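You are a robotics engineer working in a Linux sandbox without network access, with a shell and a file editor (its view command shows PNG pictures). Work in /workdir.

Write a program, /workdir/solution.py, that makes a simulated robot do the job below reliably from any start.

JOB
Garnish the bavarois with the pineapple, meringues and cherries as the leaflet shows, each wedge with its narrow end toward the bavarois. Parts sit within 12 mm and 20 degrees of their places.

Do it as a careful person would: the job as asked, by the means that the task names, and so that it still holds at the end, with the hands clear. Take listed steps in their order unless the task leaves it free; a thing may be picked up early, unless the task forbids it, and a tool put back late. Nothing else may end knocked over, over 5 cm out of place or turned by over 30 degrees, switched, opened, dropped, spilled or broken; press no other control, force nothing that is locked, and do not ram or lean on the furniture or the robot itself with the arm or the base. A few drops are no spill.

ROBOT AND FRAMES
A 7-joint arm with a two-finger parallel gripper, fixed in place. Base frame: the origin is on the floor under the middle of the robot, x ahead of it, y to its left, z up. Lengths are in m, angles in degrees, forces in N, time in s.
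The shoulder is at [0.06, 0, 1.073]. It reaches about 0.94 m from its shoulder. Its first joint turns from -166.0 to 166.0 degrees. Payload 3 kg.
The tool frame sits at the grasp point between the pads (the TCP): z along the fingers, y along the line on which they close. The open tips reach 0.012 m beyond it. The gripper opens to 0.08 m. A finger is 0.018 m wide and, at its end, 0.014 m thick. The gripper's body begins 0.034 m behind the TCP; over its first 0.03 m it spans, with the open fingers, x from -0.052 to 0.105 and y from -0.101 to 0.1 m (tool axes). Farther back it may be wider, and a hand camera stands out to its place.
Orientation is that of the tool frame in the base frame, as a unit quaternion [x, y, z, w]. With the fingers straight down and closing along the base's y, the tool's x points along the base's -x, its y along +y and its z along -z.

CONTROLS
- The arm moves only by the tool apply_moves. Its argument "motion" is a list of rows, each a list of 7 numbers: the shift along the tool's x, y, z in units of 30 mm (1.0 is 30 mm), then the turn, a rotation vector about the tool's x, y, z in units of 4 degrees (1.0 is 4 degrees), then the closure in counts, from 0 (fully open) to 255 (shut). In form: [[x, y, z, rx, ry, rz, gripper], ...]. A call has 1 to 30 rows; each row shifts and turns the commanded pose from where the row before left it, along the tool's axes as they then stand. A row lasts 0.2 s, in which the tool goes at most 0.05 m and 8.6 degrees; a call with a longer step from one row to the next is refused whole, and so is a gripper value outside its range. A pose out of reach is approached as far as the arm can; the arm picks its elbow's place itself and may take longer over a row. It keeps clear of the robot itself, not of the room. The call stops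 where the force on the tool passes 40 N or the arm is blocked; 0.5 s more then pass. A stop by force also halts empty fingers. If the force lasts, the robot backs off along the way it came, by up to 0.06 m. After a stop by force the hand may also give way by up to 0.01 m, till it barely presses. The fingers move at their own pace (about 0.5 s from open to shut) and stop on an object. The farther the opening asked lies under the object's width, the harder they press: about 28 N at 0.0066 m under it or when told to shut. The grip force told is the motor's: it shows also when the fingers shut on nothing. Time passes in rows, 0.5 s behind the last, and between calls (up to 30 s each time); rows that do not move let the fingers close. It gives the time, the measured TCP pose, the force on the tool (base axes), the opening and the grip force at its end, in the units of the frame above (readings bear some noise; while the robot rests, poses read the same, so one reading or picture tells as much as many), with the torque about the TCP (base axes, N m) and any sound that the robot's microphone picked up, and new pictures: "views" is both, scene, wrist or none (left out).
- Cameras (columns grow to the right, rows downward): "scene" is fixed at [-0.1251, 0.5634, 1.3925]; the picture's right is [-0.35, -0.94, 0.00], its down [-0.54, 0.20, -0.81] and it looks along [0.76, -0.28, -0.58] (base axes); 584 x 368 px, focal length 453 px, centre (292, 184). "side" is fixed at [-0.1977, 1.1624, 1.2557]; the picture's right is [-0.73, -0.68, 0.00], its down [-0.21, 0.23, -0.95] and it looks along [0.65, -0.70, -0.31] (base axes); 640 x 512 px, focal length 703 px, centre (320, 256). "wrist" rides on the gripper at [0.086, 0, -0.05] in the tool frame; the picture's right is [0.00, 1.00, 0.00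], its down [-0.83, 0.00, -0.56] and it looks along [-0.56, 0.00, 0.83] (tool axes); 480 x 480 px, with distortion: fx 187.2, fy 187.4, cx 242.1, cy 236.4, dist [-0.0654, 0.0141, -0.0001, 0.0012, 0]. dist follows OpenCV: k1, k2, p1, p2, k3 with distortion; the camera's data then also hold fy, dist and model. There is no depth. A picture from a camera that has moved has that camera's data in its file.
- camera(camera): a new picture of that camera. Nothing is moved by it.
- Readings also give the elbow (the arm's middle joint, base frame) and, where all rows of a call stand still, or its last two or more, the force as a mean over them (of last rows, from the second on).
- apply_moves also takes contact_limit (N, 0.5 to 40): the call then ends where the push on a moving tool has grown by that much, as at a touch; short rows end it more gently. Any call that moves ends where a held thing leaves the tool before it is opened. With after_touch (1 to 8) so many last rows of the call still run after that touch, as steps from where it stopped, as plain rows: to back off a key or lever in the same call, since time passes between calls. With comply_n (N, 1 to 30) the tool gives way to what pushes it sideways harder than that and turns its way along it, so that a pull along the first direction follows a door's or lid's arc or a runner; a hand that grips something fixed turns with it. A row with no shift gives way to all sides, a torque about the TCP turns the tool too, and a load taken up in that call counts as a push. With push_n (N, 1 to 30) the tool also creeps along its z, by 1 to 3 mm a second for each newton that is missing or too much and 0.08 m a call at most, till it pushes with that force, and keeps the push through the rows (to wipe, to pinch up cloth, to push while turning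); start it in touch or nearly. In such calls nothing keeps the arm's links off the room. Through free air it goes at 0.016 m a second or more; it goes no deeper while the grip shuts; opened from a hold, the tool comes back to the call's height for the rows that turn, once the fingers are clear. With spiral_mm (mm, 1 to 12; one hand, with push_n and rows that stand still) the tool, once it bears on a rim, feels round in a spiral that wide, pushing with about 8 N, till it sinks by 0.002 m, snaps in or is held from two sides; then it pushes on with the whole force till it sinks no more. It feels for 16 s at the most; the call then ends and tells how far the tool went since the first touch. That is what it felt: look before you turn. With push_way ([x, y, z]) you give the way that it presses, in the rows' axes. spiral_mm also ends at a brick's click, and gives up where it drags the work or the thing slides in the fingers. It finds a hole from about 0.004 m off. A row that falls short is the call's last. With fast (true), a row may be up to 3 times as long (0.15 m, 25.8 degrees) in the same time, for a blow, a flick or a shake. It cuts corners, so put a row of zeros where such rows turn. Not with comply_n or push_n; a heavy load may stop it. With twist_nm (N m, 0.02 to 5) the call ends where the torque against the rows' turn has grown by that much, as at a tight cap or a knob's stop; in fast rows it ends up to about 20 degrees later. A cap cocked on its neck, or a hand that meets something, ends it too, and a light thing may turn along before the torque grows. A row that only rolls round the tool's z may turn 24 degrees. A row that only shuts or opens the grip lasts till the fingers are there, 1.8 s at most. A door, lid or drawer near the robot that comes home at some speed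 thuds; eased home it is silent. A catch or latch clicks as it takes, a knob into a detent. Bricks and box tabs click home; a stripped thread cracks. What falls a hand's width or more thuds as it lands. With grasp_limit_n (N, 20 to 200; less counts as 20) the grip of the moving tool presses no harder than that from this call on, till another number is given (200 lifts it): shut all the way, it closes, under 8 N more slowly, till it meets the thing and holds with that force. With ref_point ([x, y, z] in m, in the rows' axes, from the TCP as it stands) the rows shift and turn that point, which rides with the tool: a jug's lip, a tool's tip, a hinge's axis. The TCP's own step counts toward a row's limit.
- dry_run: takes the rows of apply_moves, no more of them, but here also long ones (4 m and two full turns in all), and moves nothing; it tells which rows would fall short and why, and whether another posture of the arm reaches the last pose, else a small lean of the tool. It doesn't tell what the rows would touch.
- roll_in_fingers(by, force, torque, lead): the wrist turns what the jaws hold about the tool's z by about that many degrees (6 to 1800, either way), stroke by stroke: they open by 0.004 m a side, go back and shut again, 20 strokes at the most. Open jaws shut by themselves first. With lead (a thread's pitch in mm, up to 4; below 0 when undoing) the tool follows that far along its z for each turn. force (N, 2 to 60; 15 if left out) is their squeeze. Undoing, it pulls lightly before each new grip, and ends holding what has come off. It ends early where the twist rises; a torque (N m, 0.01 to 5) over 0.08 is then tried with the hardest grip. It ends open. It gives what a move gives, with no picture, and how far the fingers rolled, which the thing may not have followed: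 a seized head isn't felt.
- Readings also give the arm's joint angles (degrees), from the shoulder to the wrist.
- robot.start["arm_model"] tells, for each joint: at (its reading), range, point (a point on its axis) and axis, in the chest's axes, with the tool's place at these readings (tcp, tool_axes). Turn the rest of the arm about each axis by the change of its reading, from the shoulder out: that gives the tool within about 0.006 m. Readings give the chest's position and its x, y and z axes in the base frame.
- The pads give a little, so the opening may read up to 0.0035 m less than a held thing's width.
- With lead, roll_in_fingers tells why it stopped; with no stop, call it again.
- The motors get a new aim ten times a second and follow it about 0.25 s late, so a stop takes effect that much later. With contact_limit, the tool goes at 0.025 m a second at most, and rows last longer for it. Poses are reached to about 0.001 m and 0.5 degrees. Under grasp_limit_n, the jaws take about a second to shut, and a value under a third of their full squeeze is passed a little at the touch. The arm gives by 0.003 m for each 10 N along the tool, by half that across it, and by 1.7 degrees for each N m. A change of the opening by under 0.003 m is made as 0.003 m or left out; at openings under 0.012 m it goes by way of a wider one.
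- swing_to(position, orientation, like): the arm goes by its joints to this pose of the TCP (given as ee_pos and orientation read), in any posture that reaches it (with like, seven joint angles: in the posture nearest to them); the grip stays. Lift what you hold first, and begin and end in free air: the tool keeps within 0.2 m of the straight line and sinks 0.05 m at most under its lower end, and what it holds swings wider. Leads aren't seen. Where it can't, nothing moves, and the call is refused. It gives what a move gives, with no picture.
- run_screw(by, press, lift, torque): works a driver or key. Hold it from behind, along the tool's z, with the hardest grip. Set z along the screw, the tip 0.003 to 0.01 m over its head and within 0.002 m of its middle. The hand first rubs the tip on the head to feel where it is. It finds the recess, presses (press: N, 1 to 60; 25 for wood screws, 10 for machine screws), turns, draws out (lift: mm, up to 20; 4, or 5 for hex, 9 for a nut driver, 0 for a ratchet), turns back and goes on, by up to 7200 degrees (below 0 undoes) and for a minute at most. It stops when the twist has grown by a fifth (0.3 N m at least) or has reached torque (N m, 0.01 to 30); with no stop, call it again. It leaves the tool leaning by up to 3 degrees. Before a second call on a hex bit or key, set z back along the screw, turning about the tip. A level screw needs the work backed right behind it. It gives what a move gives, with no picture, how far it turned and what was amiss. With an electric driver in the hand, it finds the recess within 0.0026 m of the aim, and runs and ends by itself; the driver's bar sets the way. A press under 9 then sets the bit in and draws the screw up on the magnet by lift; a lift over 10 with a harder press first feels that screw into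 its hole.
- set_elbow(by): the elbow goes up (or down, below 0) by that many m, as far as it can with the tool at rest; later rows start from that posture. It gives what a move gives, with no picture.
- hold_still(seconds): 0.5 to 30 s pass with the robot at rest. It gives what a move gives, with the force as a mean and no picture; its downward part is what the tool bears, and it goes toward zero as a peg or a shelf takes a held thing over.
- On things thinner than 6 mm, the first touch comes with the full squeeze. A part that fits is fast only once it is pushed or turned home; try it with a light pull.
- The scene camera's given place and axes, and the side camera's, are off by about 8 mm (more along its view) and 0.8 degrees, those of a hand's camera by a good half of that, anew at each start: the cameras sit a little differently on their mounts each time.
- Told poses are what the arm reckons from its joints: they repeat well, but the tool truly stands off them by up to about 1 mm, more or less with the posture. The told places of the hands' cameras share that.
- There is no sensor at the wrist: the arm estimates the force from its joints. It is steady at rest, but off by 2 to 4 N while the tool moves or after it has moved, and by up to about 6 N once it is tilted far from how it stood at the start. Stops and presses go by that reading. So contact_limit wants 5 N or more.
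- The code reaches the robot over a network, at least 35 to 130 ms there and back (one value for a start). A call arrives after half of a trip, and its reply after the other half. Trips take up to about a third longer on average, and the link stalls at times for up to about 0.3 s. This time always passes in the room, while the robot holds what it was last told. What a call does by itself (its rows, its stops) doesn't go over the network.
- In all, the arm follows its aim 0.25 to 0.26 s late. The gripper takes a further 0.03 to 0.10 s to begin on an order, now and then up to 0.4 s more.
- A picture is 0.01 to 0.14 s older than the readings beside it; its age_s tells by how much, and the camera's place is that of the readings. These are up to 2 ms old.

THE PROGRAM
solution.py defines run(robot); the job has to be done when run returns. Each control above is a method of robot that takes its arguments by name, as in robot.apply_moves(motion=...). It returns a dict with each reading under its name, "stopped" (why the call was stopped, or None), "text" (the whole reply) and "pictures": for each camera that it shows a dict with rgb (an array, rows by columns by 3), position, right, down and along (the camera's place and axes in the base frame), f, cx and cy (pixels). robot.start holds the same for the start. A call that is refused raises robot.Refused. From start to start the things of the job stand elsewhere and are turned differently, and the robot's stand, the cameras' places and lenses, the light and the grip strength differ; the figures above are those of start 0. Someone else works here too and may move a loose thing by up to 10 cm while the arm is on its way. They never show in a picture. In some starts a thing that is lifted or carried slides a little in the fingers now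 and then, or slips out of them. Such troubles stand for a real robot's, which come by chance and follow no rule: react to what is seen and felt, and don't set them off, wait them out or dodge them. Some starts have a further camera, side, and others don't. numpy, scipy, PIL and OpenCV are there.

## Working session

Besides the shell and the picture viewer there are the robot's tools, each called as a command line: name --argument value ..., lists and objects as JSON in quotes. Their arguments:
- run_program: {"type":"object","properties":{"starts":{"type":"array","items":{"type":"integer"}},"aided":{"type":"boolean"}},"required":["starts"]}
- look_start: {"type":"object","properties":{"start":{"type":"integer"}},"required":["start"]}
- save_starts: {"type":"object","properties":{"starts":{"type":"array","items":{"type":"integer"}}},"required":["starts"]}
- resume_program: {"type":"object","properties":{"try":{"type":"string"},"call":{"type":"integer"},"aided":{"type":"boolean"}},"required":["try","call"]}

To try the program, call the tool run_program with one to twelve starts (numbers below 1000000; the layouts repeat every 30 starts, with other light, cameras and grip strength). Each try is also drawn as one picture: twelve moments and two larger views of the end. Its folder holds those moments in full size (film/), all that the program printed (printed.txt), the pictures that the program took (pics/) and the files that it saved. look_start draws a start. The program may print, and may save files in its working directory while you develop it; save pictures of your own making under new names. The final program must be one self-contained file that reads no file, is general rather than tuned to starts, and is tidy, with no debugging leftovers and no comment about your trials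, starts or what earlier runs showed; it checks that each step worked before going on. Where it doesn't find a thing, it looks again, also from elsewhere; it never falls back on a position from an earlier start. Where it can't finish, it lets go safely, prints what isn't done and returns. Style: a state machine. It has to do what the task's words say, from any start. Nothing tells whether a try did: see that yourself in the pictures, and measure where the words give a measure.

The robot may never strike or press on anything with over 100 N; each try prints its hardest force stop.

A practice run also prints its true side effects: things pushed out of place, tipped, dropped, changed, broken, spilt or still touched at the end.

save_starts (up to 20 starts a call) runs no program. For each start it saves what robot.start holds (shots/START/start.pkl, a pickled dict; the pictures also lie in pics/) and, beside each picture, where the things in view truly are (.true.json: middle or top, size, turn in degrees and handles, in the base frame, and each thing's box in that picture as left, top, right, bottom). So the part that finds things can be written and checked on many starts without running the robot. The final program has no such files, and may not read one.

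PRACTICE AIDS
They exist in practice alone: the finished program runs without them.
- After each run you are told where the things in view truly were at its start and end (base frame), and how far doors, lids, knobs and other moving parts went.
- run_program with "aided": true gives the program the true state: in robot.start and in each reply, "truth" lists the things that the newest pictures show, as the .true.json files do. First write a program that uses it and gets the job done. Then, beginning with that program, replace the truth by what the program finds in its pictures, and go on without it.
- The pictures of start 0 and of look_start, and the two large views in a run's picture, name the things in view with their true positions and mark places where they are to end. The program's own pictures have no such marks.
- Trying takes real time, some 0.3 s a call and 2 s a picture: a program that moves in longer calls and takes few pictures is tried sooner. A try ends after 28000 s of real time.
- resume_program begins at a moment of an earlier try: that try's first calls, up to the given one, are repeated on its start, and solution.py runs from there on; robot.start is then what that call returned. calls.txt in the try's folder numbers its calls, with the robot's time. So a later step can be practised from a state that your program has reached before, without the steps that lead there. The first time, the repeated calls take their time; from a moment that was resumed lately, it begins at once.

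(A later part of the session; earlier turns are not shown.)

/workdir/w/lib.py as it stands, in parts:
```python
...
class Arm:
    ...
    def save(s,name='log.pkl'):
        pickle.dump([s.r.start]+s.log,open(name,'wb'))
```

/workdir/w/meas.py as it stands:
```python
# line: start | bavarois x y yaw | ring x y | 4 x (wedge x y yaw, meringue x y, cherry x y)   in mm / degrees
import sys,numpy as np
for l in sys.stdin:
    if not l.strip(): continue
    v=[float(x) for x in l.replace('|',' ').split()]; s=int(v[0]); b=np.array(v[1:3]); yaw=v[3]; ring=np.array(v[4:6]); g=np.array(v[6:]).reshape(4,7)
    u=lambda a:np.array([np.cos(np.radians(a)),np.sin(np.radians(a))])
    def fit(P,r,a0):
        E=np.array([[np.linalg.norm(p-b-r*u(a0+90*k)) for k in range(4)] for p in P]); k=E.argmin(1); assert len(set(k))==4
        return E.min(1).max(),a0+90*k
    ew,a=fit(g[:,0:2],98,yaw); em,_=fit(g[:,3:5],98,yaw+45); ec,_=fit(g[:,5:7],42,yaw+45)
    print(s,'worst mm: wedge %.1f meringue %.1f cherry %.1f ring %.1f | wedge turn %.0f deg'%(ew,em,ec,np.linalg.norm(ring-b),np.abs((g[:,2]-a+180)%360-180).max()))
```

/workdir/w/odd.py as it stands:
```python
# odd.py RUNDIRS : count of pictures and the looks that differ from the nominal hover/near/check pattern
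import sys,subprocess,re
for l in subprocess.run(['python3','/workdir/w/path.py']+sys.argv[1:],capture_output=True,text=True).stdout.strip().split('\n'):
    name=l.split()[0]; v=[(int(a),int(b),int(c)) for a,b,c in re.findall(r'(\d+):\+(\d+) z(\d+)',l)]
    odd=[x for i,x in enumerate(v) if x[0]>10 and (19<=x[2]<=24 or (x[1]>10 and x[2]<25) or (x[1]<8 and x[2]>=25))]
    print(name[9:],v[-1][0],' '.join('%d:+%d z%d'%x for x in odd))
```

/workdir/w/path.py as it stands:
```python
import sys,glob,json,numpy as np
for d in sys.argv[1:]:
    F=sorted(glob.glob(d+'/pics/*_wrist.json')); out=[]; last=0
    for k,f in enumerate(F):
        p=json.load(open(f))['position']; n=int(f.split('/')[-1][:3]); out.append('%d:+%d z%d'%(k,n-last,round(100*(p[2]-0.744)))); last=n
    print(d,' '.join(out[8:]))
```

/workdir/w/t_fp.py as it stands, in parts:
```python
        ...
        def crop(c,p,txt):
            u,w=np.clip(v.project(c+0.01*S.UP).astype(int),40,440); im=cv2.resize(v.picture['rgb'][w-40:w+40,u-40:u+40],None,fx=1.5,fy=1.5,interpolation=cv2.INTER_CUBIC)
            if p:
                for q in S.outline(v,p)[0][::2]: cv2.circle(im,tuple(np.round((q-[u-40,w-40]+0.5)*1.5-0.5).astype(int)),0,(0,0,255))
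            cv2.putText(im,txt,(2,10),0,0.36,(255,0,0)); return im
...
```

View /workdir/w/chk068.png

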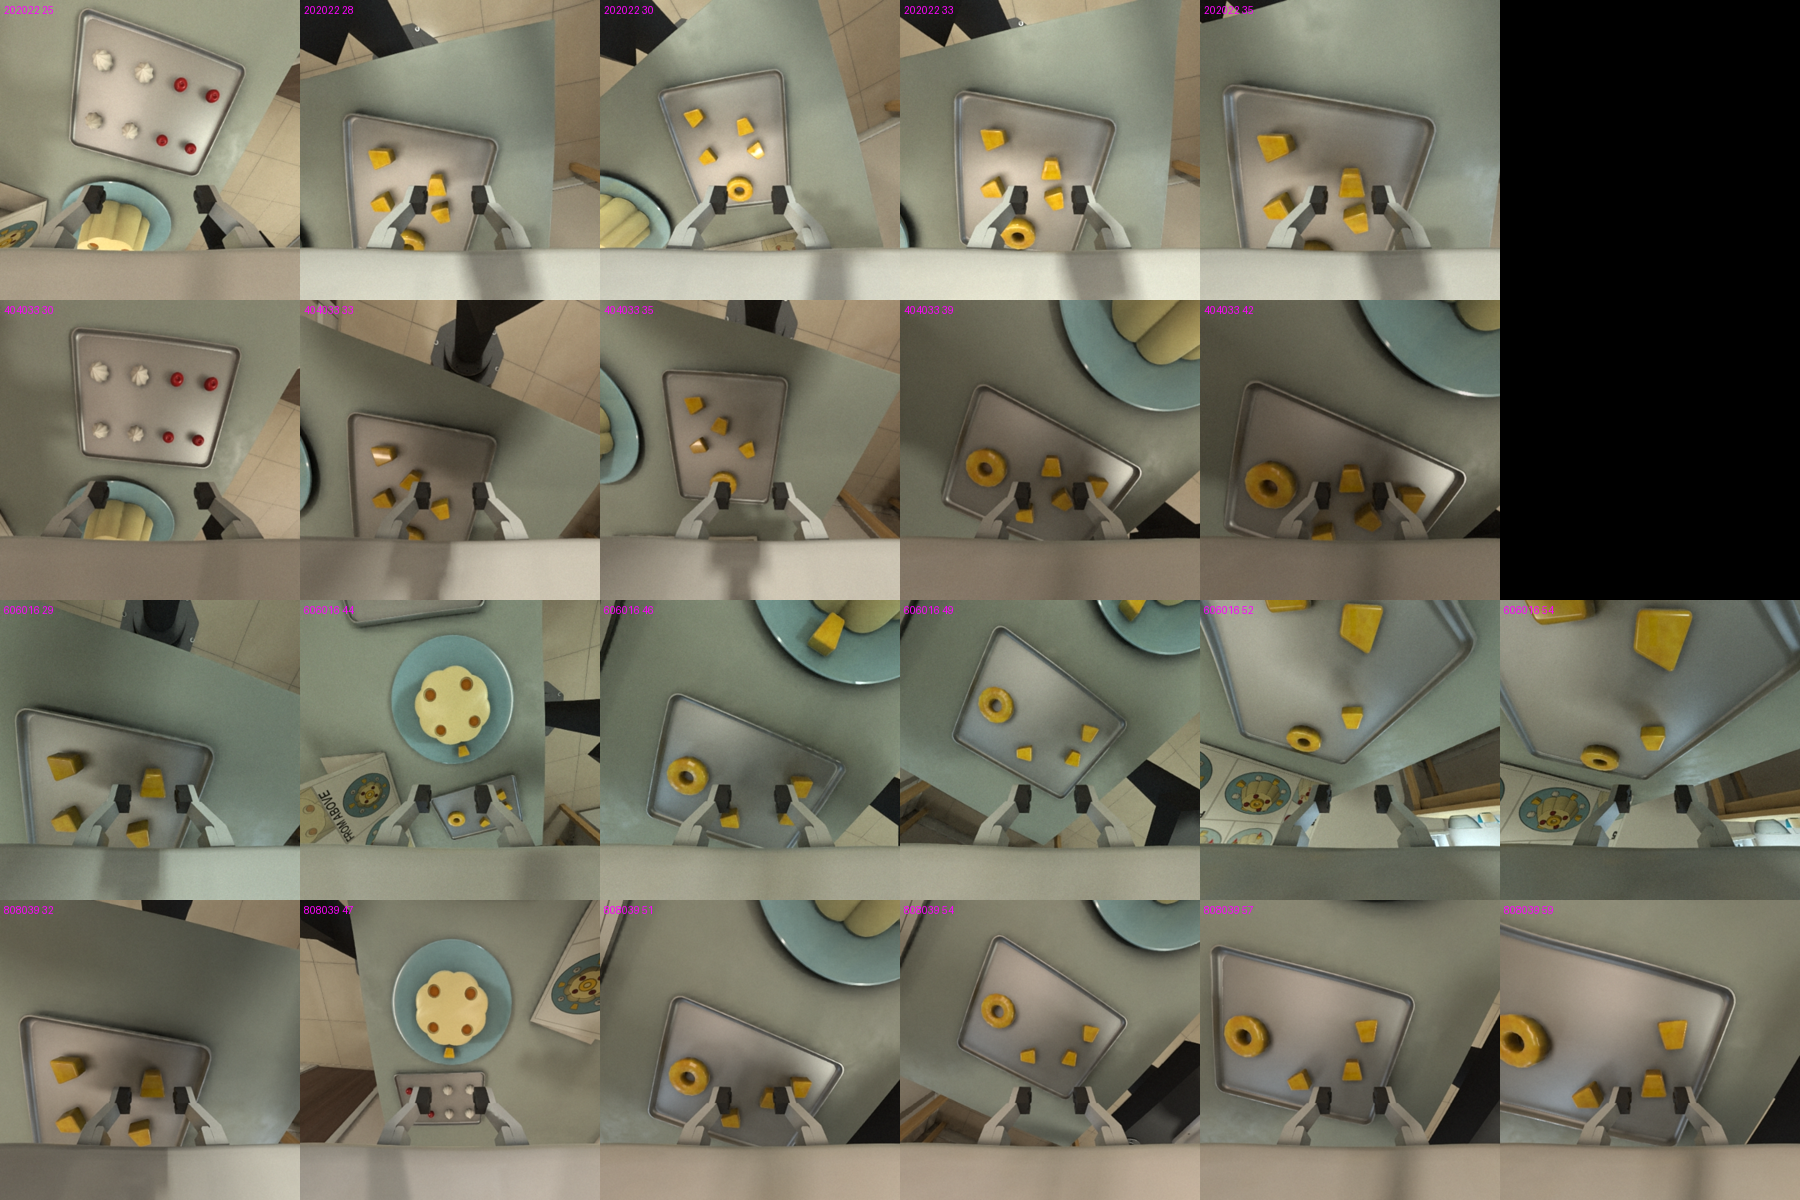

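run_program --starts '[414150,515161,616173,717184,818195,919207,121208,222220,323232,424243,525254,626265]'

```text
start 414150: the program ran to its end; ended at 484 s after 282 calls; force stops 0; side effects: none; picture: runs/069_start414150/film.png
truly, at the start (base frame, m): pineapple ring middle [0.448, 0.523, 0.751], turned -28.0 degrees; pineapple wedge middle [0.418, 0.369, 0.752], turned -8.0 degrees; meringue middle [0.921, 0.074, 0.757], turned -35.0 degrees; cocktail cherry middle [0.853, -0.024, 0.753], turned -35.0 degrees; pineapple wedge middle [0.338, 0.411, 0.752], turned 72.0 degrees; meringue middle [0.848, 0.125, 0.757], turned -35.0 degrees; cocktail cherry middle [0.779, 0.028, 0.753], turned -35.0 degrees; pineapple wedge middle [0.451, 0.433, 0.752], turned 177.0 degrees; meringue middle [0.886, 0.023, 0.757], turned -35.0 degrees; cocktail cherry middle [0.823, -0.067, 0.753], turned -35.0 degrees; pineapple wedge middle [0.372, 0.475, 0.752], turned -88.0 degrees; meringue middle [0.812, 0.075, 0.757], turned -35.0 degrees; cocktail cherry middle [0.749, -0.016, 0.753], turned -35.0 degrees
truly, at the end (base frame, m): pineapple ring middle [0.625, 0.25, 0.825], turned -59.0 degrees; pineapple wedge middle [0.552, 0.322, 0.756], turned 135.0 degrees; meringue middle [0.625, 0.347, 0.761], turned -91.0 degrees; cocktail cherry middle [0.624, 0.292, 0.823], turned 42.0 degrees; pineapple wedge middle [0.693, 0.179, 0.756], turned -47.0 degrees; meringue middle [0.624, 0.152, 0.761], turned 18.0 degrees; cocktail cherry middle [0.667, 0.249, 0.822], turned -58.0 degrees; pineapple wedge middle [0.692, 0.318, 0.756], turned 46.0 degrees; meringue middle [0.526, 0.25, 0.761], turned -35.0 degrees; cocktail cherry middle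 [0.583, 0.25, 0.822], turned -73.0 degrees; pineapple wedge middle [0.555, 0.182, 0.756], turned -136.0 degrees; meringue middle [0.721, 0.249, 0.761], turned -133.0 degrees; cocktail cherry middle [0.624, 0.208, 0.822], turned 10.0 degrees; bavarois middle [0.624, 0.249, 0.779], turned -45.0 degrees; leaflet middle [0.745, 0.59, 0.873], turned -63.0 degrees; baking tray middle [0.413, 0.456, 0.746], turned -28.0 degrees
The bavarois is garnished.

start 515161: the program ran to its end; ended at 471 s after 286 calls; force stops 0; side effects: none; picture: runs/069_start515161/film.png
truly, at the start (base frame, m): pineapple ring middle [-0.001, 0.619, 0.751], turned -8.0 degrees; pineapple wedge middle [0.023, 0.465, 0.752], turned 12.0 degrees; meringue middle [0.627, 0.638, 0.757], turned 9.0 degrees; cocktail cherry middle [0.646, 0.52, 0.753], turned 9.0 degrees; pineapple wedge middle [-0.066, 0.477, 0.752], turned 92.0 degrees; meringue middle [0.538, 0.623, 0.757], turned 9.0 degrees; cocktail cherry middle [0.557, 0.506, 0.753], turned 9.0 degrees; pineapple wedge middle [0.033, 0.536, 0.752], turned -163.0 degrees; meringue middle [0.637, 0.577, 0.757], turned 9.0 degrees; cocktail cherry middle [0.655, 0.468, 0.753], turned 9.0 degrees; pineapple wedge middle [-0.056, 0.549, 0.752], turned -68.0 degrees; meringue middle [0.548, 0.562, 0.757], turned 9.0 degrees; cocktail cherry middle [0.566, 0.454, 0.753], turned 9.0 degrees; baking tray middle [-0.011, 0.545, 0.746], turned -8.0 degrees; bavarois middle [0.315, 0.568, 0.779], turned 0.0 degrees; leaflet middle [0.049, 0.846, 0.873], turned -7.0 degrees
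truly, at the end (base frame, m): pineapple ring middle [0.315, 0.568, 0.825], turned -30.0 degrees; pineapple wedge middle [0.216, 0.569, 0.756], turned -179.0 degrees; meringue middle [0.383, 0.501, 0.761], turned 92.0 degrees; cocktail cherry middle [0.285, 0.598, 0.822], turned -43.0 degrees; pineapple wedge middle [0.315, 0.667, 0.756], turned 90.0 degrees; meringue middle [0.245, 0.5, 0.761], turned -74.0 degrees; cocktail cherry middle [0.345, 0.539, 0.822], turned 77.0 degrees; pineapple wedge middle [0.413, 0.569, 0.756], turned -1.0 degrees; meringue middle [0.245, 0.638, 0.761], turned -81.0 degrees; cocktail cherry middle [0.344, 0.599, 0.822], turned -28.0 degrees; pineapple wedge middle [0.316, 0.472, 0.756], turned -93.0 degrees; meringue middle [0.384, 0.638, 0.761], turned -81.0 degrees; cocktail cherry middle [0.286, 0.539, 0.822], turned -35.0 degrees; bavarois middle [0.315, 0.568, 0.779], turned 0.0 degrees; leaflet middle [0.049, 0.846, 0.873], turned -7.0 degrees; baking tray middle [-0.011, 0.545, 0.746], turned -8.0 degrees
The bavarois is garnished.

start 616173: the program ran to its end; ended at 508 s after 302 calls; force stops 0; side effects: none; picture: runs/069_start616173/film.png
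truly, at the start (base frame, m): pineapple ring middle [0.111, 0.56, 0.751], turned -4.0 degrees; pineapple wedge middle [0.147, 0.408, 0.752], turned 16.0 degrees; meringue middle [0.69, 0.549, 0.757], turned 15.0 degrees; cocktail cherry middle [0.722, 0.434, 0.753], turned 15.0 degrees; pineapple wedge middle [0.057, 0.413, 0.752], turned 96.0 degrees; meringue middle [0.603, 0.525, 0.757], turned 15.0 degrees; cocktail cherry middle [0.635, 0.41, 0.753], turned 15.0 degrees; pineapple wedge middle [0.151, 0.479, 0.752], turned -159.0 degrees; meringue middle [0.707, 0.489, 0.757], turned 15.0 degrees; cocktail cherry middle [0.736, 0.383, 0.753], turned 15.0 degrees; pineapple wedge middle [0.061, 0.485, 0.752], turned -64.0 degrees; meringue middle [0.62, 0.465, 0.757], turned 15.0 degrees; cocktail cherry middle [0.649, 0.359, 0.753], turned 15.0 degrees
truly, at the end (base frame, m): pineapple ring middle [0.366, 0.468, 0.825], turned -33.0 degrees; pineapple wedge middle [0.463, 0.467, 0.756], turned -1.0 degrees; meringue middle [0.435, 0.398, 0.761], turned 68.0 degrees; cocktail cherry middle [0.336, 0.498, 0.822], turned 97.0 degrees; pineapple wedge middle [0.268, 0.467, 0.756], turned 178.0 degrees; meringue middle [0.435, 0.537, 0.761], turned -67.0 degrees; cocktail cherry middle [0.335, 0.438, 0.822], turned -7.0 degrees; pineapple wedge middle [0.365, 0.565, 0.756], turned 89.0 degrees; meringue middle [0.297, 0.399, 0.761], turned 53.0 degrees; cocktail cherry middle [0.395, 0.438, 0.822], turned 67.0 degrees; pineapple wedge middle [0.365, 0.37, 0.756], turned -89.0 degrees; meringue middle [0.296, 0.538, 0.761], turned 8.0 degrees; cocktail cherry middle [0.394, 0.497, 0.822], turned -30.0 degrees; bavarois middle [0.365, 0.468, 0.779], turned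 0.0 degrees; baking tray middle [0.107, 0.485, 0.746], turned -4.0 degrees; leaflet middle [0.105, 0.765, 0.873], turned -6.0 degrees
The bavarois is garnished.

start 717184: the program ran to its end; ended at 481 s after 296 calls; force stops 0; side effects: none; picture: runs/069_start717184/film.png
truly, at the start (base frame, m): pineapple ring middle [0.024, 0.597, 0.751], turned -4.0 degrees; pineapple wedge middle [0.058, 0.444, 0.752], turned 16.0 degrees; meringue middle [0.649, 0.62, 0.757], turned 8.0 degrees; cocktail cherry middle [0.666, 0.502, 0.753], turned 8.0 degrees; pineapple wedge middle [-0.032, 0.451, 0.752], turned 96.0 degrees; meringue middle [0.56, 0.607, 0.757], turned 8.0 degrees; cocktail cherry middle [0.577, 0.489, 0.753], turned 8.0 degrees; pineapple wedge middle [0.063, 0.515, 0.752], turned -159.0 degrees; meringue middle [0.658, 0.559, 0.757], turned 8.0 degrees; cocktail cherry middle [0.674, 0.45, 0.753], turned 8.0 degrees; pineapple wedge middle [-0.026, 0.522, 0.752], turned -64.0 degrees; meringue middle [0.569, 0.546, 0.757], turned 8.0 degrees; cocktail cherry middle [0.585, 0.437, 0.753], turned 8.0 degrees; bavarois middle [0.315, 0.518, 0.779], turned 0.0 degrees
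truly, at the end (base frame, m): pineapple ring middle [0.316, 0.519, 0.825], turned -34.0 degrees; pineapple wedge middle [0.22, 0.518, 0.756], turned 177.0 degrees; meringue middle [0.386, 0.449, 0.761], turned 91.0 degrees; cocktail cherry middle [0.286, 0.547, 0.822], turned 83.0 degrees; pineapple wedge middle [0.415, 0.519, 0.756], turned -2.0 degrees; meringue middle [0.385, 0.588, 0.761], turned 106.0 degrees; cocktail cherry middle [0.344, 0.547, 0.822], turned -5.0 degrees; pineapple wedge middle [0.316, 0.618, 0.756], turned 89.0 degrees; meringue middle [0.246, 0.589, 0.761], turned -82.0 degrees; cocktail cherry middle [0.346, 0.488, 0.822], turned 60.0 degrees; pineapple wedge middle [0.316, 0.421, 0.756], turned -89.0 degrees; meringue middle [0.246, 0.449, 0.761], turned 98.0 degrees; cocktail cherry middle [0.286, 0.487, 0.822], turned -30.0 degrees; bavarois middle [0.315, 0.518, 0.779], turned 0.0 degrees; leaflet middle [0.117, 0.816, 0.873], turned -8.0 degrees; baking tray middle [0.019, 0.522, 0.746], turned -4.0 degrees
The bavarois is garnished.

start 818195: the program ran to its end; ended at 475 s after 284 calls; force stops 0; side effects: none; picture: runs/069_start818195/film.png
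truly, at the start (base frame, m): pineapple ring middle [0.034, 0.576, 0.751], turned 6.0 degrees; pineapple wedge middle [0.096, 0.432, 0.752], turned 26.0 degrees; meringue middle [0.611, 0.621, 0.757], turned 2.0 degrees; cocktail cherry middle [0.615, 0.502, 0.753], turned 2.0 degrees; pineapple wedge middle [0.006, 0.422, 0.752], turned 106.0 degrees; meringue middle [0.521, 0.617, 0.757], turned 2.0 degrees; cocktail cherry middle [0.526, 0.498, 0.753], turned 2.0 degrees; pineapple wedge middle [0.088, 0.503, 0.752], turned -149.0 degrees; meringue middle [0.613, 0.559, 0.757], turned 2.0 degrees; cocktail cherry middle [0.617, 0.449, 0.753], turned 2.0 degrees; pineapple wedge middle [-0.002, 0.493, 0.752], turned -54.0 degrees; meringue middle [0.523, 0.555, 0.757], turned 2.0 degrees; cocktail cherry middle [0.528, 0.445, 0.753], turned 2.0 degrees; bavarois middle [0.315, 0.518, 0.779], turned 0.0 degrees
truly, at the end (base frame, m): pineapple ring middle [0.314, 0.517, 0.825], turned -24.0 degrees; pineapple wedge middle [0.217, 0.515, 0.756], turned 176.0 degrees; meringue middle [0.384, 0.448, 0.761], turned 63.0 degrees; cocktail cherry middle [0.285, 0.488, 0.822], turned -13.0 degrees; pineapple wedge middle [0.414, 0.516, 0.756], turned 1.0 degrees; meringue middle [0.246, 0.448, 0.761], turned -27.0 degrees; cocktail cherry middle [0.345, 0.547, 0.822], turned -20.0 degrees; pineapple wedge middle [0.314, 0.613, 0.756], turned 91.0 degrees; meringue middle [0.383, 0.585, 0.761], turned -170.0 degrees; cocktail cherry middle [0.344, 0.488, 0.822], turned 62.0 degrees; pineapple wedge middle [0.315, 0.42, 0.756], turned -90.0 degrees; meringue middle [0.246, 0.586, 0.761], turned 10.0 degrees; cocktail cherry middle [0.285, 0.547, 0.822], turned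 61.0 degrees; bavarois middle [0.315, 0.518, 0.779], turned 0.0 degrees; baking tray middle [0.569, 0.534, 0.746], turned 2.0 degrees; leaflet middle [0.179, 0.842, 0.873], turned -18.0 degrees
The bavarois is garnished.

start 919207: the program ran to its end; ended at 468 s after 285 calls; force stops 0; side effects: none; picture: runs/069_start919207/film.png
truly, at the start (base frame, m): pineapple ring middle [-0.011, 0.631, 0.751], turned 6.0 degrees; pineapple wedge middle [0.05, 0.487, 0.752], turned 26.0 degrees; meringue middle [0.586, 0.655, 0.757], turned 1.0 degrees; cocktail cherry middle [0.588, 0.536, 0.753], turned 1.0 degrees; pineapple wedge middle [-0.039, 0.477, 0.752], turned 106.0 degrees; meringue middle [0.496, 0.654, 0.757], turned 1.0 degrees; cocktail cherry middle [0.498, 0.535, 0.753], turned 1.0 degrees; pineapple wedge middle [0.042, 0.559, 0.752], turned -149.0 degrees; meringue middle [0.587, 0.593, 0.757], turned 1.0 degrees; cocktail cherry middle [0.588, 0.483, 0.753], turned 1.0 degrees; pineapple wedge middle [-0.047, 0.549, 0.752], turned -54.0 degrees; meringue middle [0.497, 0.592, 0.757], turned 1.0 degrees; cocktail cherry middle [0.498, 0.482, 0.753], turned 1.0 degrees
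truly, at the end (base frame, m): pineapple ring middle [0.264, 0.567, 0.825], turned -16.0 degrees; pineapple wedge middle [0.362, 0.569, 0.756], turned -1.0 degrees; meringue middle [0.334, 0.5, 0.761], turned 91.0 degrees; cocktail cherry middle [0.235, 0.598, 0.823], turned 65.0 degrees; pineapple wedge middle [0.167, 0.57, 0.756], turned -179.0 degrees; meringue middle [0.195, 0.5, 0.761], turned 50.0 degrees; cocktail cherry middle [0.236, 0.539, 0.822], turned -23.0 degrees; pineapple wedge middle [0.265, 0.666, 0.756], turned 89.0 degrees; meringue middle [0.197, 0.638, 0.761], turned -82.0 degrees; cocktail cherry middle [0.294, 0.539, 0.822], turned 60.0 degrees; pineapple wedge middle [0.264, 0.471, 0.756], turned -91.0 degrees; meringue middle [0.333, 0.637, 0.761], turned -90.0 degrees; cocktail cherry middle [0.295, 0.598, 0.822], turned -36.0 degrees; bavarois middle [0.265, 0.568, 0.779], turned 0.0 degrees; baking tray middle [0.542, 0.57, 0.746], turned 1.0 degrees; baking tray middle [-0.003, 0.557, 0.746], turned 6.0 degrees
The bavarois is garnished.

start 121208: the program ran to its end; ended at 468 s after 281 calls; force stops 0; side effects: none; picture: runs/069_start121208/film.png
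truly, at the start (base frame, m): pineapple ring middle [0.367, 0.45, 0.751], turned -47.0 degrees; pineapple wedge middle [0.289, 0.315, 0.752], turned -27.0 degrees; meringue middle [0.822, 0.025, 0.757], turned -46.0 degrees; cocktail cherry middle [0.737, -0.058, 0.753], turned -46.0 degrees; pineapple wedge middle [0.227, 0.38, 0.752], turned 53.0 degrees; meringue middle [0.759, 0.089, 0.757], turned -46.0 degrees; cocktail cherry middle [0.674, 0.006, 0.753], turned -46.0 degrees; pineapple wedge middle [0.341, 0.364, 0.752], turned 158.0 degrees; meringue middle [0.778, -0.018, 0.757], turned -46.0 degrees; cocktail cherry middle [0.699, -0.095, 0.753], turned -46.0 degrees; pineapple wedge middle [0.28, 0.43, 0.752], turned -107.0 degrees; meringue middle [0.714, 0.046, 0.757], turned -46.0 degrees; cocktail cherry middle [0.636, -0.031, 0.753], turned -46.0 degrees
truly, at the end (base frame, m): pineapple ring middle [0.552, 0.179, 0.825], turned -76.0 degrees; pineapple wedge middle [0.485, 0.248, 0.756], turned 134.0 degrees; meringue middle [0.455, 0.18, 0.761], turned 60.0 degrees; cocktail cherry middle [0.595, 0.178, 0.823], turned -60.0 degrees; pineapple wedge middle [0.621, 0.11, 0.756], turned -47.0 degrees; meringue middle [0.551, 0.082, 0.761], turned 179.0 degrees; cocktail cherry middle [0.512, 0.179, 0.822], turned -69.0 degrees; pineapple wedge middle [0.623, 0.247, 0.756], turned 44.0 degrees; meringue middle [0.553, 0.276, 0.761], turned -39.0 degrees; cocktail cherry middle [0.553, 0.137, 0.822], turned 15.0 degrees; pineapple wedge middle [0.483, 0.111, 0.756], turned -138.0 degrees; meringue middle [0.651, 0.177, 0.761], turned -68.0 degrees; cocktail cherry middle [0.553, 0.221, 0.822], turned 15.0 degrees; bavarois middle [0.554, 0.179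, 0.779], turned -45.0 degrees; leaflet middle [0.676, 0.444, 0.873], turned -49.0 degrees; baking tray middle [0.313, 0.399, 0.746], turned -47.0 degrees
The bavarois is garnished.

start 222220: the program ran to its end; ended at 505 s after 301 calls; force stops 0; side effects: none; picture: runs/069_start222220/film.png
truly, at the start (base frame, m): pineapple ring middle [0.02, 0.632, 0.751], turned 13.0 degrees; pineapple wedge middle [0.099, 0.497, 0.752], turned 33.0 degrees; meringue middle [0.615, 0.634, 0.757], turned 3.0 degrees; cocktail cherry middle [0.621, 0.516, 0.753], turned 3.0 degrees; pineapple wedge middle [0.011, 0.476, 0.752], turned 113.0 degrees; meringue middle [0.525, 0.63, 0.757], turned 3.0 degrees; cocktail cherry middle [0.531, 0.511, 0.753], turned 3.0 degrees; pineapple wedge middle [0.082, 0.567, 0.752], turned -142.0 degrees; meringue middle [0.618, 0.573, 0.757], turned 3.0 degrees; cocktail cherry middle [0.624, 0.463, 0.753], turned 3.0 degrees; pineapple wedge middle [-0.005, 0.546, 0.752], turned -47.0 degrees; meringue middle [0.528, 0.568, 0.757], turned 3.0 degrees; cocktail cherry middle [0.534, 0.458, 0.753], turned 3.0 degrees; baking tray middle [0.038, 0.559, 0.746], turned 13.0 degrees
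truly, at the end (base frame, m): pineapple ring middle [0.314, 0.569, 0.825], turned -17.0 degrees; pineapple wedge middle [0.217, 0.567, 0.756], turned 179.0 degrees; meringue middle [0.384, 0.499, 0.761], turned 94.0 degrees; cocktail cherry middle [0.345, 0.598, 0.822], turned -11.0 degrees; pineapple wedge middle [0.412, 0.568, 0.756], turned -2.0 degrees; meringue middle [0.382, 0.635, 0.761], turned 168.0 degrees; cocktail cherry middle [0.285, 0.538, 0.822], turned -20.0 degrees; pineapple wedge middle [0.314, 0.665, 0.756], turned 86.0 degrees; meringue middle [0.246, 0.497, 0.761], turned 55.0 degrees; cocktail cherry middle [0.285, 0.599, 0.822], turned 63.0 degrees; pineapple wedge middle [0.315, 0.471, 0.756], turned -91.0 degrees; meringue middle [0.246, 0.636, 0.761], turned 3.0 degrees; cocktail cherry middle [0.344, 0.539, 0.822], turned 58.0 degrees; bavarois middle [0.315, 0.568, 0.779], turned 0.0 degrees; baking tray middle [0.574, 0.547, 0.746], turned 3.0 degrees; leaflet middle [0.19, 0.831, 0.873], turned -2.0 degrees
The bavarois is garnished.

start 323232: the program ran to its end; ended at 473 s after 295 calls; force stops 0; side effects: none; picture: runs/069_start323232/film.png
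truly, at the start (base frame, m): pineapple ring middle [0.035, 0.58, 0.751], turned 9.0 degrees; pineapple wedge middle [0.102, 0.439, 0.752], turned 29.0 degrees; meringue middle [0.686, 0.593, 0.757], turned 12.0 degrees; cocktail cherry middle [0.71, 0.476, 0.753], turned 12.0 degrees; pineapple wedge middle [0.014, 0.425, 0.752], turned 109.0 degrees; meringue middle [0.598, 0.574, 0.757], turned 12.0 degrees; cocktail cherry middle [0.622, 0.458, 0.753], turned 12.0 degrees; pineapple wedge middle [0.092, 0.51, 0.752], turned -146.0 degrees; meringue middle [0.698, 0.532, 0.757], turned 12.0 degrees; cocktail cherry middle [0.721, 0.424, 0.753], turned 12.0 degrees; pineapple wedge middle [0.003, 0.497, 0.752], turned -51.0 degrees; meringue middle [0.61, 0.514, 0.757], turned 12.0 degrees; cocktail cherry middle [0.633, 0.406, 0.753], turned 12.0 degrees
truly, at the end (base frame, m): pineapple ring middle [0.364, 0.517, 0.825], turned -22.0 degrees; pineapple wedge middle [0.268, 0.519, 0.756], turned 179.0 degrees; meringue middle [0.435, 0.45, 0.761], turned 96.0 degrees; cocktail cherry middle [0.336, 0.548, 0.822], turned 93.0 degrees; pineapple wedge middle [0.461, 0.52, 0.756], turned 0.0 degrees; meringue middle [0.434, 0.59, 0.761], turned 110.0 degrees; cocktail cherry middle [0.335, 0.489, 0.822], turned -2.0 degrees; pineapple wedge middle [0.365, 0.619, 0.756], turned 89.0 degrees; meringue middle [0.295, 0.589, 0.761], turned -48.0 degrees; cocktail cherry middle [0.394, 0.548, 0.822], turned -26.0 degrees; pineapple wedge middle [0.365, 0.423, 0.756], turned -90.0 degrees; meringue middle [0.296, 0.451, 0.761], turned 94.0 degrees; cocktail cherry middle [0.394, 0.489, 0.822], turned 59.0 degrees; bavarois middle [0.365, 0.518, 0.779], turned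 0.0 degrees; leaflet middle [0.18, 0.802, 0.873], turned -6.0 degrees; baking tray middle [0.047, 0.506, 0.746], turned 9.0 degrees
The bavarois is garnished.

start 424243: the program ran to its end; ended at 468 s after 285 calls; force stops 0; side effects: none; picture: runs/069_start424243/film.png
truly, at the start (base frame, m): pineapple ring middle [0.063, 0.523, 0.751], turned -7.0 degrees; pineapple wedge middle [0.09, 0.369, 0.752], turned 13.0 degrees; meringue middle [0.63, 0.528, 0.757], turned -6.0 degrees; cocktail cherry middle [0.617, 0.41, 0.753], turned -6.0 degrees; pineapple wedge middle [0.0, 0.379, 0.752], turned 93.0 degrees; meringue middle [0.541, 0.538, 0.757], turned -6.0 degrees; cocktail cherry middle [0.527, 0.42, 0.753], turned -6.0 degrees; pineapple wedge middle [0.098, 0.44, 0.752], turned -162.0 degrees; meringue middle [0.623, 0.466, 0.757], turned -6.0 degrees; cocktail cherry middle [0.611, 0.357, 0.753], turned -6.0 degrees; pineapple wedge middle [0.009, 0.451, 0.752], turned -67.0 degrees; meringue middle [0.534, 0.476, 0.757], turned -6.0 degrees; cocktail cherry middle [0.521, 0.367, 0.753], turned -6.0 degrees; baking tray middle [0.054, 0.449, 0.746], turned -7.0 degrees; bavarois middle [0.315, 0.468, 0.779], turned 0.0 degrees; leaflet middle [0.176, 0.791, 0.873], turned 4.0 degrees
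truly, at the end (base frame, m): pineapple ring middle [0.315, 0.467, 0.825], turned -28.0 degrees; pineapple wedge middle [0.412, 0.469, 0.756], turned -1.0 degrees; meringue middle [0.386, 0.398, 0.761], turned 68.0 degrees; cocktail cherry middle [0.286, 0.438, 0.822], turned -13.0 degrees; pineapple wedge middle [0.315, 0.565, 0.756], turned 89.0 degrees; meringue middle [0.247, 0.4, 0.761], turned 114.0 degrees; cocktail cherry middle [0.286, 0.498, 0.822], turned 68.0 degrees; pineapple wedge middle [0.218, 0.467, 0.756], turned -179.0 degrees; meringue middle [0.246, 0.538, 0.761], turned 1.0 degrees; cocktail cherry middle [0.345, 0.497, 0.822], turned -29.0 degrees; pineapple wedge middle [0.315, 0.372, 0.756], turned -89.0 degrees; meringue middle [0.384, 0.537, 0.761], turned -6.0 degrees; cocktail cherry middle [0.345, 0.439, 0.822], turned 54.0 degrees; bavarois middle [0.315, 0.468, 0.779], turned 0.0 degrees; baking tray middle [0.054, 0.449, 0.746], turned -7.0 degrees; leaflet middle [0.176, 0.791, 0.873], turned 4.0 degrees
The bavarois is garnished.

start 525254: the program ran to its end; ended at 486 s after 303 calls; force stops 0; side effects: none; picture: runs/069_start525254/film.png
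truly, at the start (base frame, m): pineapple ring middle [0.161, 0.539, 0.751], turned -9.0 degrees; pineapple wedge middle [0.182, 0.384, 0.752], turned 11.0 degrees; meringue middle [0.747, 0.531, 0.757], turned 2.0 degrees; cocktail cherry middle [0.75, 0.412, 0.753], turned 2.0 degrees; pineapple wedge middle [0.093, 0.398, 0.752], turned 91.0 degrees; meringue middle [0.657, 0.528, 0.757], turned 2.0 degrees; cocktail cherry middle [0.66, 0.409, 0.753], turned 2.0 degrees; pineapple wedge middle [0.193, 0.455, 0.752], turned -164.0 degrees; meringue middle [0.749, 0.469, 0.757], turned 2.0 degrees; cocktail cherry middle [0.752, 0.359, 0.753], turned 2.0 degrees; pineapple wedge middle [0.105, 0.469, 0.752], turned -69.0 degrees; meringue middle [0.659, 0.466, 0.757], turned 2.0 degrees; cocktail cherry middle [0.662, 0.356, 0.753], turned 2.0 degrees
truly, at the end (base frame, m): pineapple ring middle [0.416, 0.468, 0.825], turned -32.0 degrees; pineapple wedge middle [0.415, 0.565, 0.756], turned 89.0 degrees; meringue middle [0.486, 0.399, 0.761], turned 93.0 degrees; cocktail cherry middle [0.386, 0.497, 0.822], turned 92.0 degrees; pineapple wedge middle [0.513, 0.469, 0.756], turned 0.0 degrees; meringue middle [0.345, 0.539, 0.761], turned -152.0 degrees; cocktail cherry middle [0.446, 0.438, 0.823], turned 86.0 degrees; pineapple wedge middle [0.316, 0.468, 0.756], turned 178.0 degrees; meringue middle [0.483, 0.538, 0.761], turned -170.0 degrees; cocktail cherry middle [0.445, 0.498, 0.822], turned -28.0 degrees; pineapple wedge middle [0.416, 0.372, 0.756], turned -90.0 degrees; meringue middle [0.347, 0.399, 0.761], turned 92.0 degrees; cocktail cherry middle [0.386, 0.438, 0.822], turned -29.0 degrees; bavarois middle [0.415, 0.468, 0.779], turned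 0.0 degrees; baking tray middle [0.149, 0.465, 0.746], turned -9.0 degrees; leaflet middle [0.142, 0.793, 0.873], turned -11.0 degrees
The bavarois is garnished.

start 626265: the program ran to its end; ended at 479 s after 287 calls; force stops 0; side effects: none; picture: runs/069_start626265/film.png
truly, at the start (base frame, m): pineapple ring middle [0.488, 0.567, 0.751], turned -57.0 degrees; pineapple wedge middle [0.387, 0.447, 0.752], turned -37.0 degrees; meringue middle [0.913, 0.166, 0.757], turned -40.0 degrees; cocktail cherry middle [0.836, 0.075, 0.753], turned -40.0 degrees; pineapple wedge middle [0.338, 0.523, 0.752], turned 43.0 degrees; meringue middle [0.844, 0.224, 0.757], turned -40.0 degrees; cocktail cherry middle [0.767, 0.133, 0.753], turned -40.0 degrees; pineapple wedge middle [0.447, 0.487, 0.752], turned 148.0 degrees; meringue middle [0.873, 0.119, 0.757], turned -40.0 degrees; cocktail cherry middle [0.802, 0.034, 0.753], turned -40.0 degrees; pineapple wedge middle [0.398, 0.562, 0.752], turned -117.0 degrees; meringue middle [0.804, 0.176, 0.757], turned -40.0 degrees; cocktail cherry middle [0.733, 0.092, 0.753], turned -40.0 degrees
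truly, at the end (base frame, m): pineapple ring middle [0.623, 0.32, 0.825], turned -56.0 degrees; pineapple wedge middle [0.554, 0.391, 0.756], turned 137.0 degrees; meringue middle [0.623, 0.224, 0.761], turned 42.0 degrees; cocktail cherry middle [0.624, 0.278, 0.822], turned -101.0 degrees; pineapple wedge middle [0.692, 0.253, 0.756], turned -44.0 degrees; meringue middle [0.721, 0.321, 0.761], turned 118.0 degrees; cocktail cherry middle [0.582, 0.321, 0.822], turned -71.0 degrees; pineapple wedge middle [0.693, 0.39, 0.756], turned 44.0 degrees; meringue middle [0.624, 0.418, 0.761], turned -129.0 degrees; cocktail cherry middle [0.666, 0.321, 0.822], turned -76.0 degrees; pineapple wedge middle [0.554, 0.251, 0.756], turned -136.0 degrees; meringue middle [0.527, 0.32, 0.761], turned -40.0 degrees; cocktail cherry middle [0.624, 0.363, 0.822], turned 19.0 degrees; bavarois middle [0.624, 0.32, 0.779], turned -45.0 degrees; baking tray middle [0.425, 0.526, 0.746], turned -57.0 degrees; leaflet middle [0.667, 0.7, 0.873], turned -45.0 degrees
The bavarois is garnished.
```

```bash
cd /workdir && python3 w/meas.py <<'E'
414150 | 624 249 -45 | 625 250 | 552 322 135 625 347 624 292 | 693 179 -47 624 152 667 249 | 692 318 46 526 250 583 250 | 555 182 -136 721 249 624 208
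515161 | 315 568 0 | 315 568 | 216 569 -179 383 501 285 598 | 315 667 90 245 500 345 539 | 413 569 -1 245 638 344 599 | 316 472 -93 384 638 286 539
616173 | 365 468 0 | 366 468 | 463 467 -1 435 398 336 498 | 268 467 178 435 537 335 438 | 365 565 89 297 399 395 438 | 365 370 -89 296 538 394 497
717184 | 315 518 0 | 316 519 | 220 518 177 386 449 286 547 | 415 519 -2 385 588 344 547 | 316 618 89 246 589 346 488 | 316 421 -89 246 449 286 487
818195 | 315 518 0 | 314 517 | 217 515 176 384 448 285 488 | 414 516 1 246 448 345 547 | 314 613 91 383 585 344 488 | 315 420 -90 246 586 285 547
919207 | 265 568 0 | 264 567 | 362 569 -1 334 500 235 598 | 167 570 -179 195 500 236 539 | 265 666 89 197 638 294 539 | 264 471 -91 333 637 295 598
121208 | 554 179 -45 | 552 179 | 485 248 134 455 180 595 178 | 621 110 -47 551 82 512 179 | 623 247 44 553 276 553 137 | 483 111 -138 651 177 553 221
222220 | 315 568 0 | 314 569 | 217 567 179 384 499 345 598 | 412 568 -2 382 635 285 538 | 314 665 86 246 497 285 599 | 315 471 -91 246 636 344 539
323232 | 365 518 0 | 364 517 | 268 519 179 435 450 336 548 | 461 520 0 434 590 335 489 | 365 619 89 295 589 394 548 | 365 423 -90 296 451 394 489
424243 | 315 468 0 | 315 467 | 412 469 -1 386 398 286 438 | 315 565 89 247 400 286 498 | 218 467 -179 246 538 345 497 | 315 372 -89 384 537 345 439
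525254 | 415 468 0 | 416 468 | 415 565 89 486 399 386 497 | 513 469 0 345 539 446 438 | 316 468 178 483 538 445 498 | 416 372 -90 347 399 386 438
626265 | 624 320 -45 | 623 320 | 554 391 137 623 224 624 278 | 692 253 -44 721 321 582 321 | 693 390 44 624 418 666 321 | 554 251 -136 527 320 624 363
E
python3 w/odd.py runs/069*; md5sum solution.py
python3 - <<'E'
from PIL import Image, ImageDraw
import glob
ds=sorted(glob.glob('/workdir/runs/069*'))
W=Image.new('RGB',(4*400,3*400))
for i,d in enumerate(ds):
    p=sorted(glob.glob(d+'/pics/*_wrist.png'))[-1]
    im=Image.open(p).convert('RGB').crop((90,20,390,320)).resize((400,400),Image.LANCZOS)
    ImageDraw.Draw(im).text((4,4),d[-6:],fill=(255,0,255))
    W.paste(im,(i%4*400,i//4*400))
W.save('/workdir/w/end069.png')
E
```

```text
414150 worst mm: wedge 4.6 meringue 1.0 cherry 1.4 ring 1.4 | wedge turn 2 deg
515161 worst mm: wedge 2.2 meringue 2.6 cherry 1.5 ring 0.0 | wedge turn 3 deg
616173 worst mm: wedge 1.4 meringue 1.3 cherry 1.0 ring 1.0 | wedge turn 2 deg
717184 worst mm: wedge 3.0 meringue 1.7 cherry 1.5 ring 1.4 | wedge turn 3 deg
818195 worst mm: wedge 3.2 meringue 2.6 cherry 0.8 ring 1.4 | wedge turn 4 deg
919207 worst mm: wedge 2.0 meringue 1.5 cherry 1.0 ring 1.4 | wedge turn 1 deg
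121208 worst mm: wedge 2.3 meringue 3.2 cherry 1.4 ring 2.0 | wedge turn 3 deg
222220 worst mm: wedge 1.4 meringue 3.2 cherry 1.3 ring 1.4 | wedge turn 4 deg
323232 worst mm: wedge 3.0 meringue 2.7 cherry 1.0 ring 1.4 | wedge turn 1 deg
424243 worst mm: wedge 2.0 meringue 1.8 cherry 0.8 ring 1.0 | wedge turn 1 deg
525254 worst mm: wedge 2.2 meringue 1.8 cherry 1.3 ring 1.0 | wedge turn 2 deg
626265 worst mm: wedge 2.6 meringue 2.2 cherry 1.0 ring 1.0 | wedge turn 2 deg
start121208 48 
start222220 51 27:+17 z20
start323232 48 
start414150 49 
start424243 48 
start515161 49 
start525254 49 
start616173 50 26:+3 z20
start626265 48 
start717184 50 17:+3 z20
start818195 48 
start919207 50 29:+2 z20
573297183515b27012f81048fbfff224  solution.py
```

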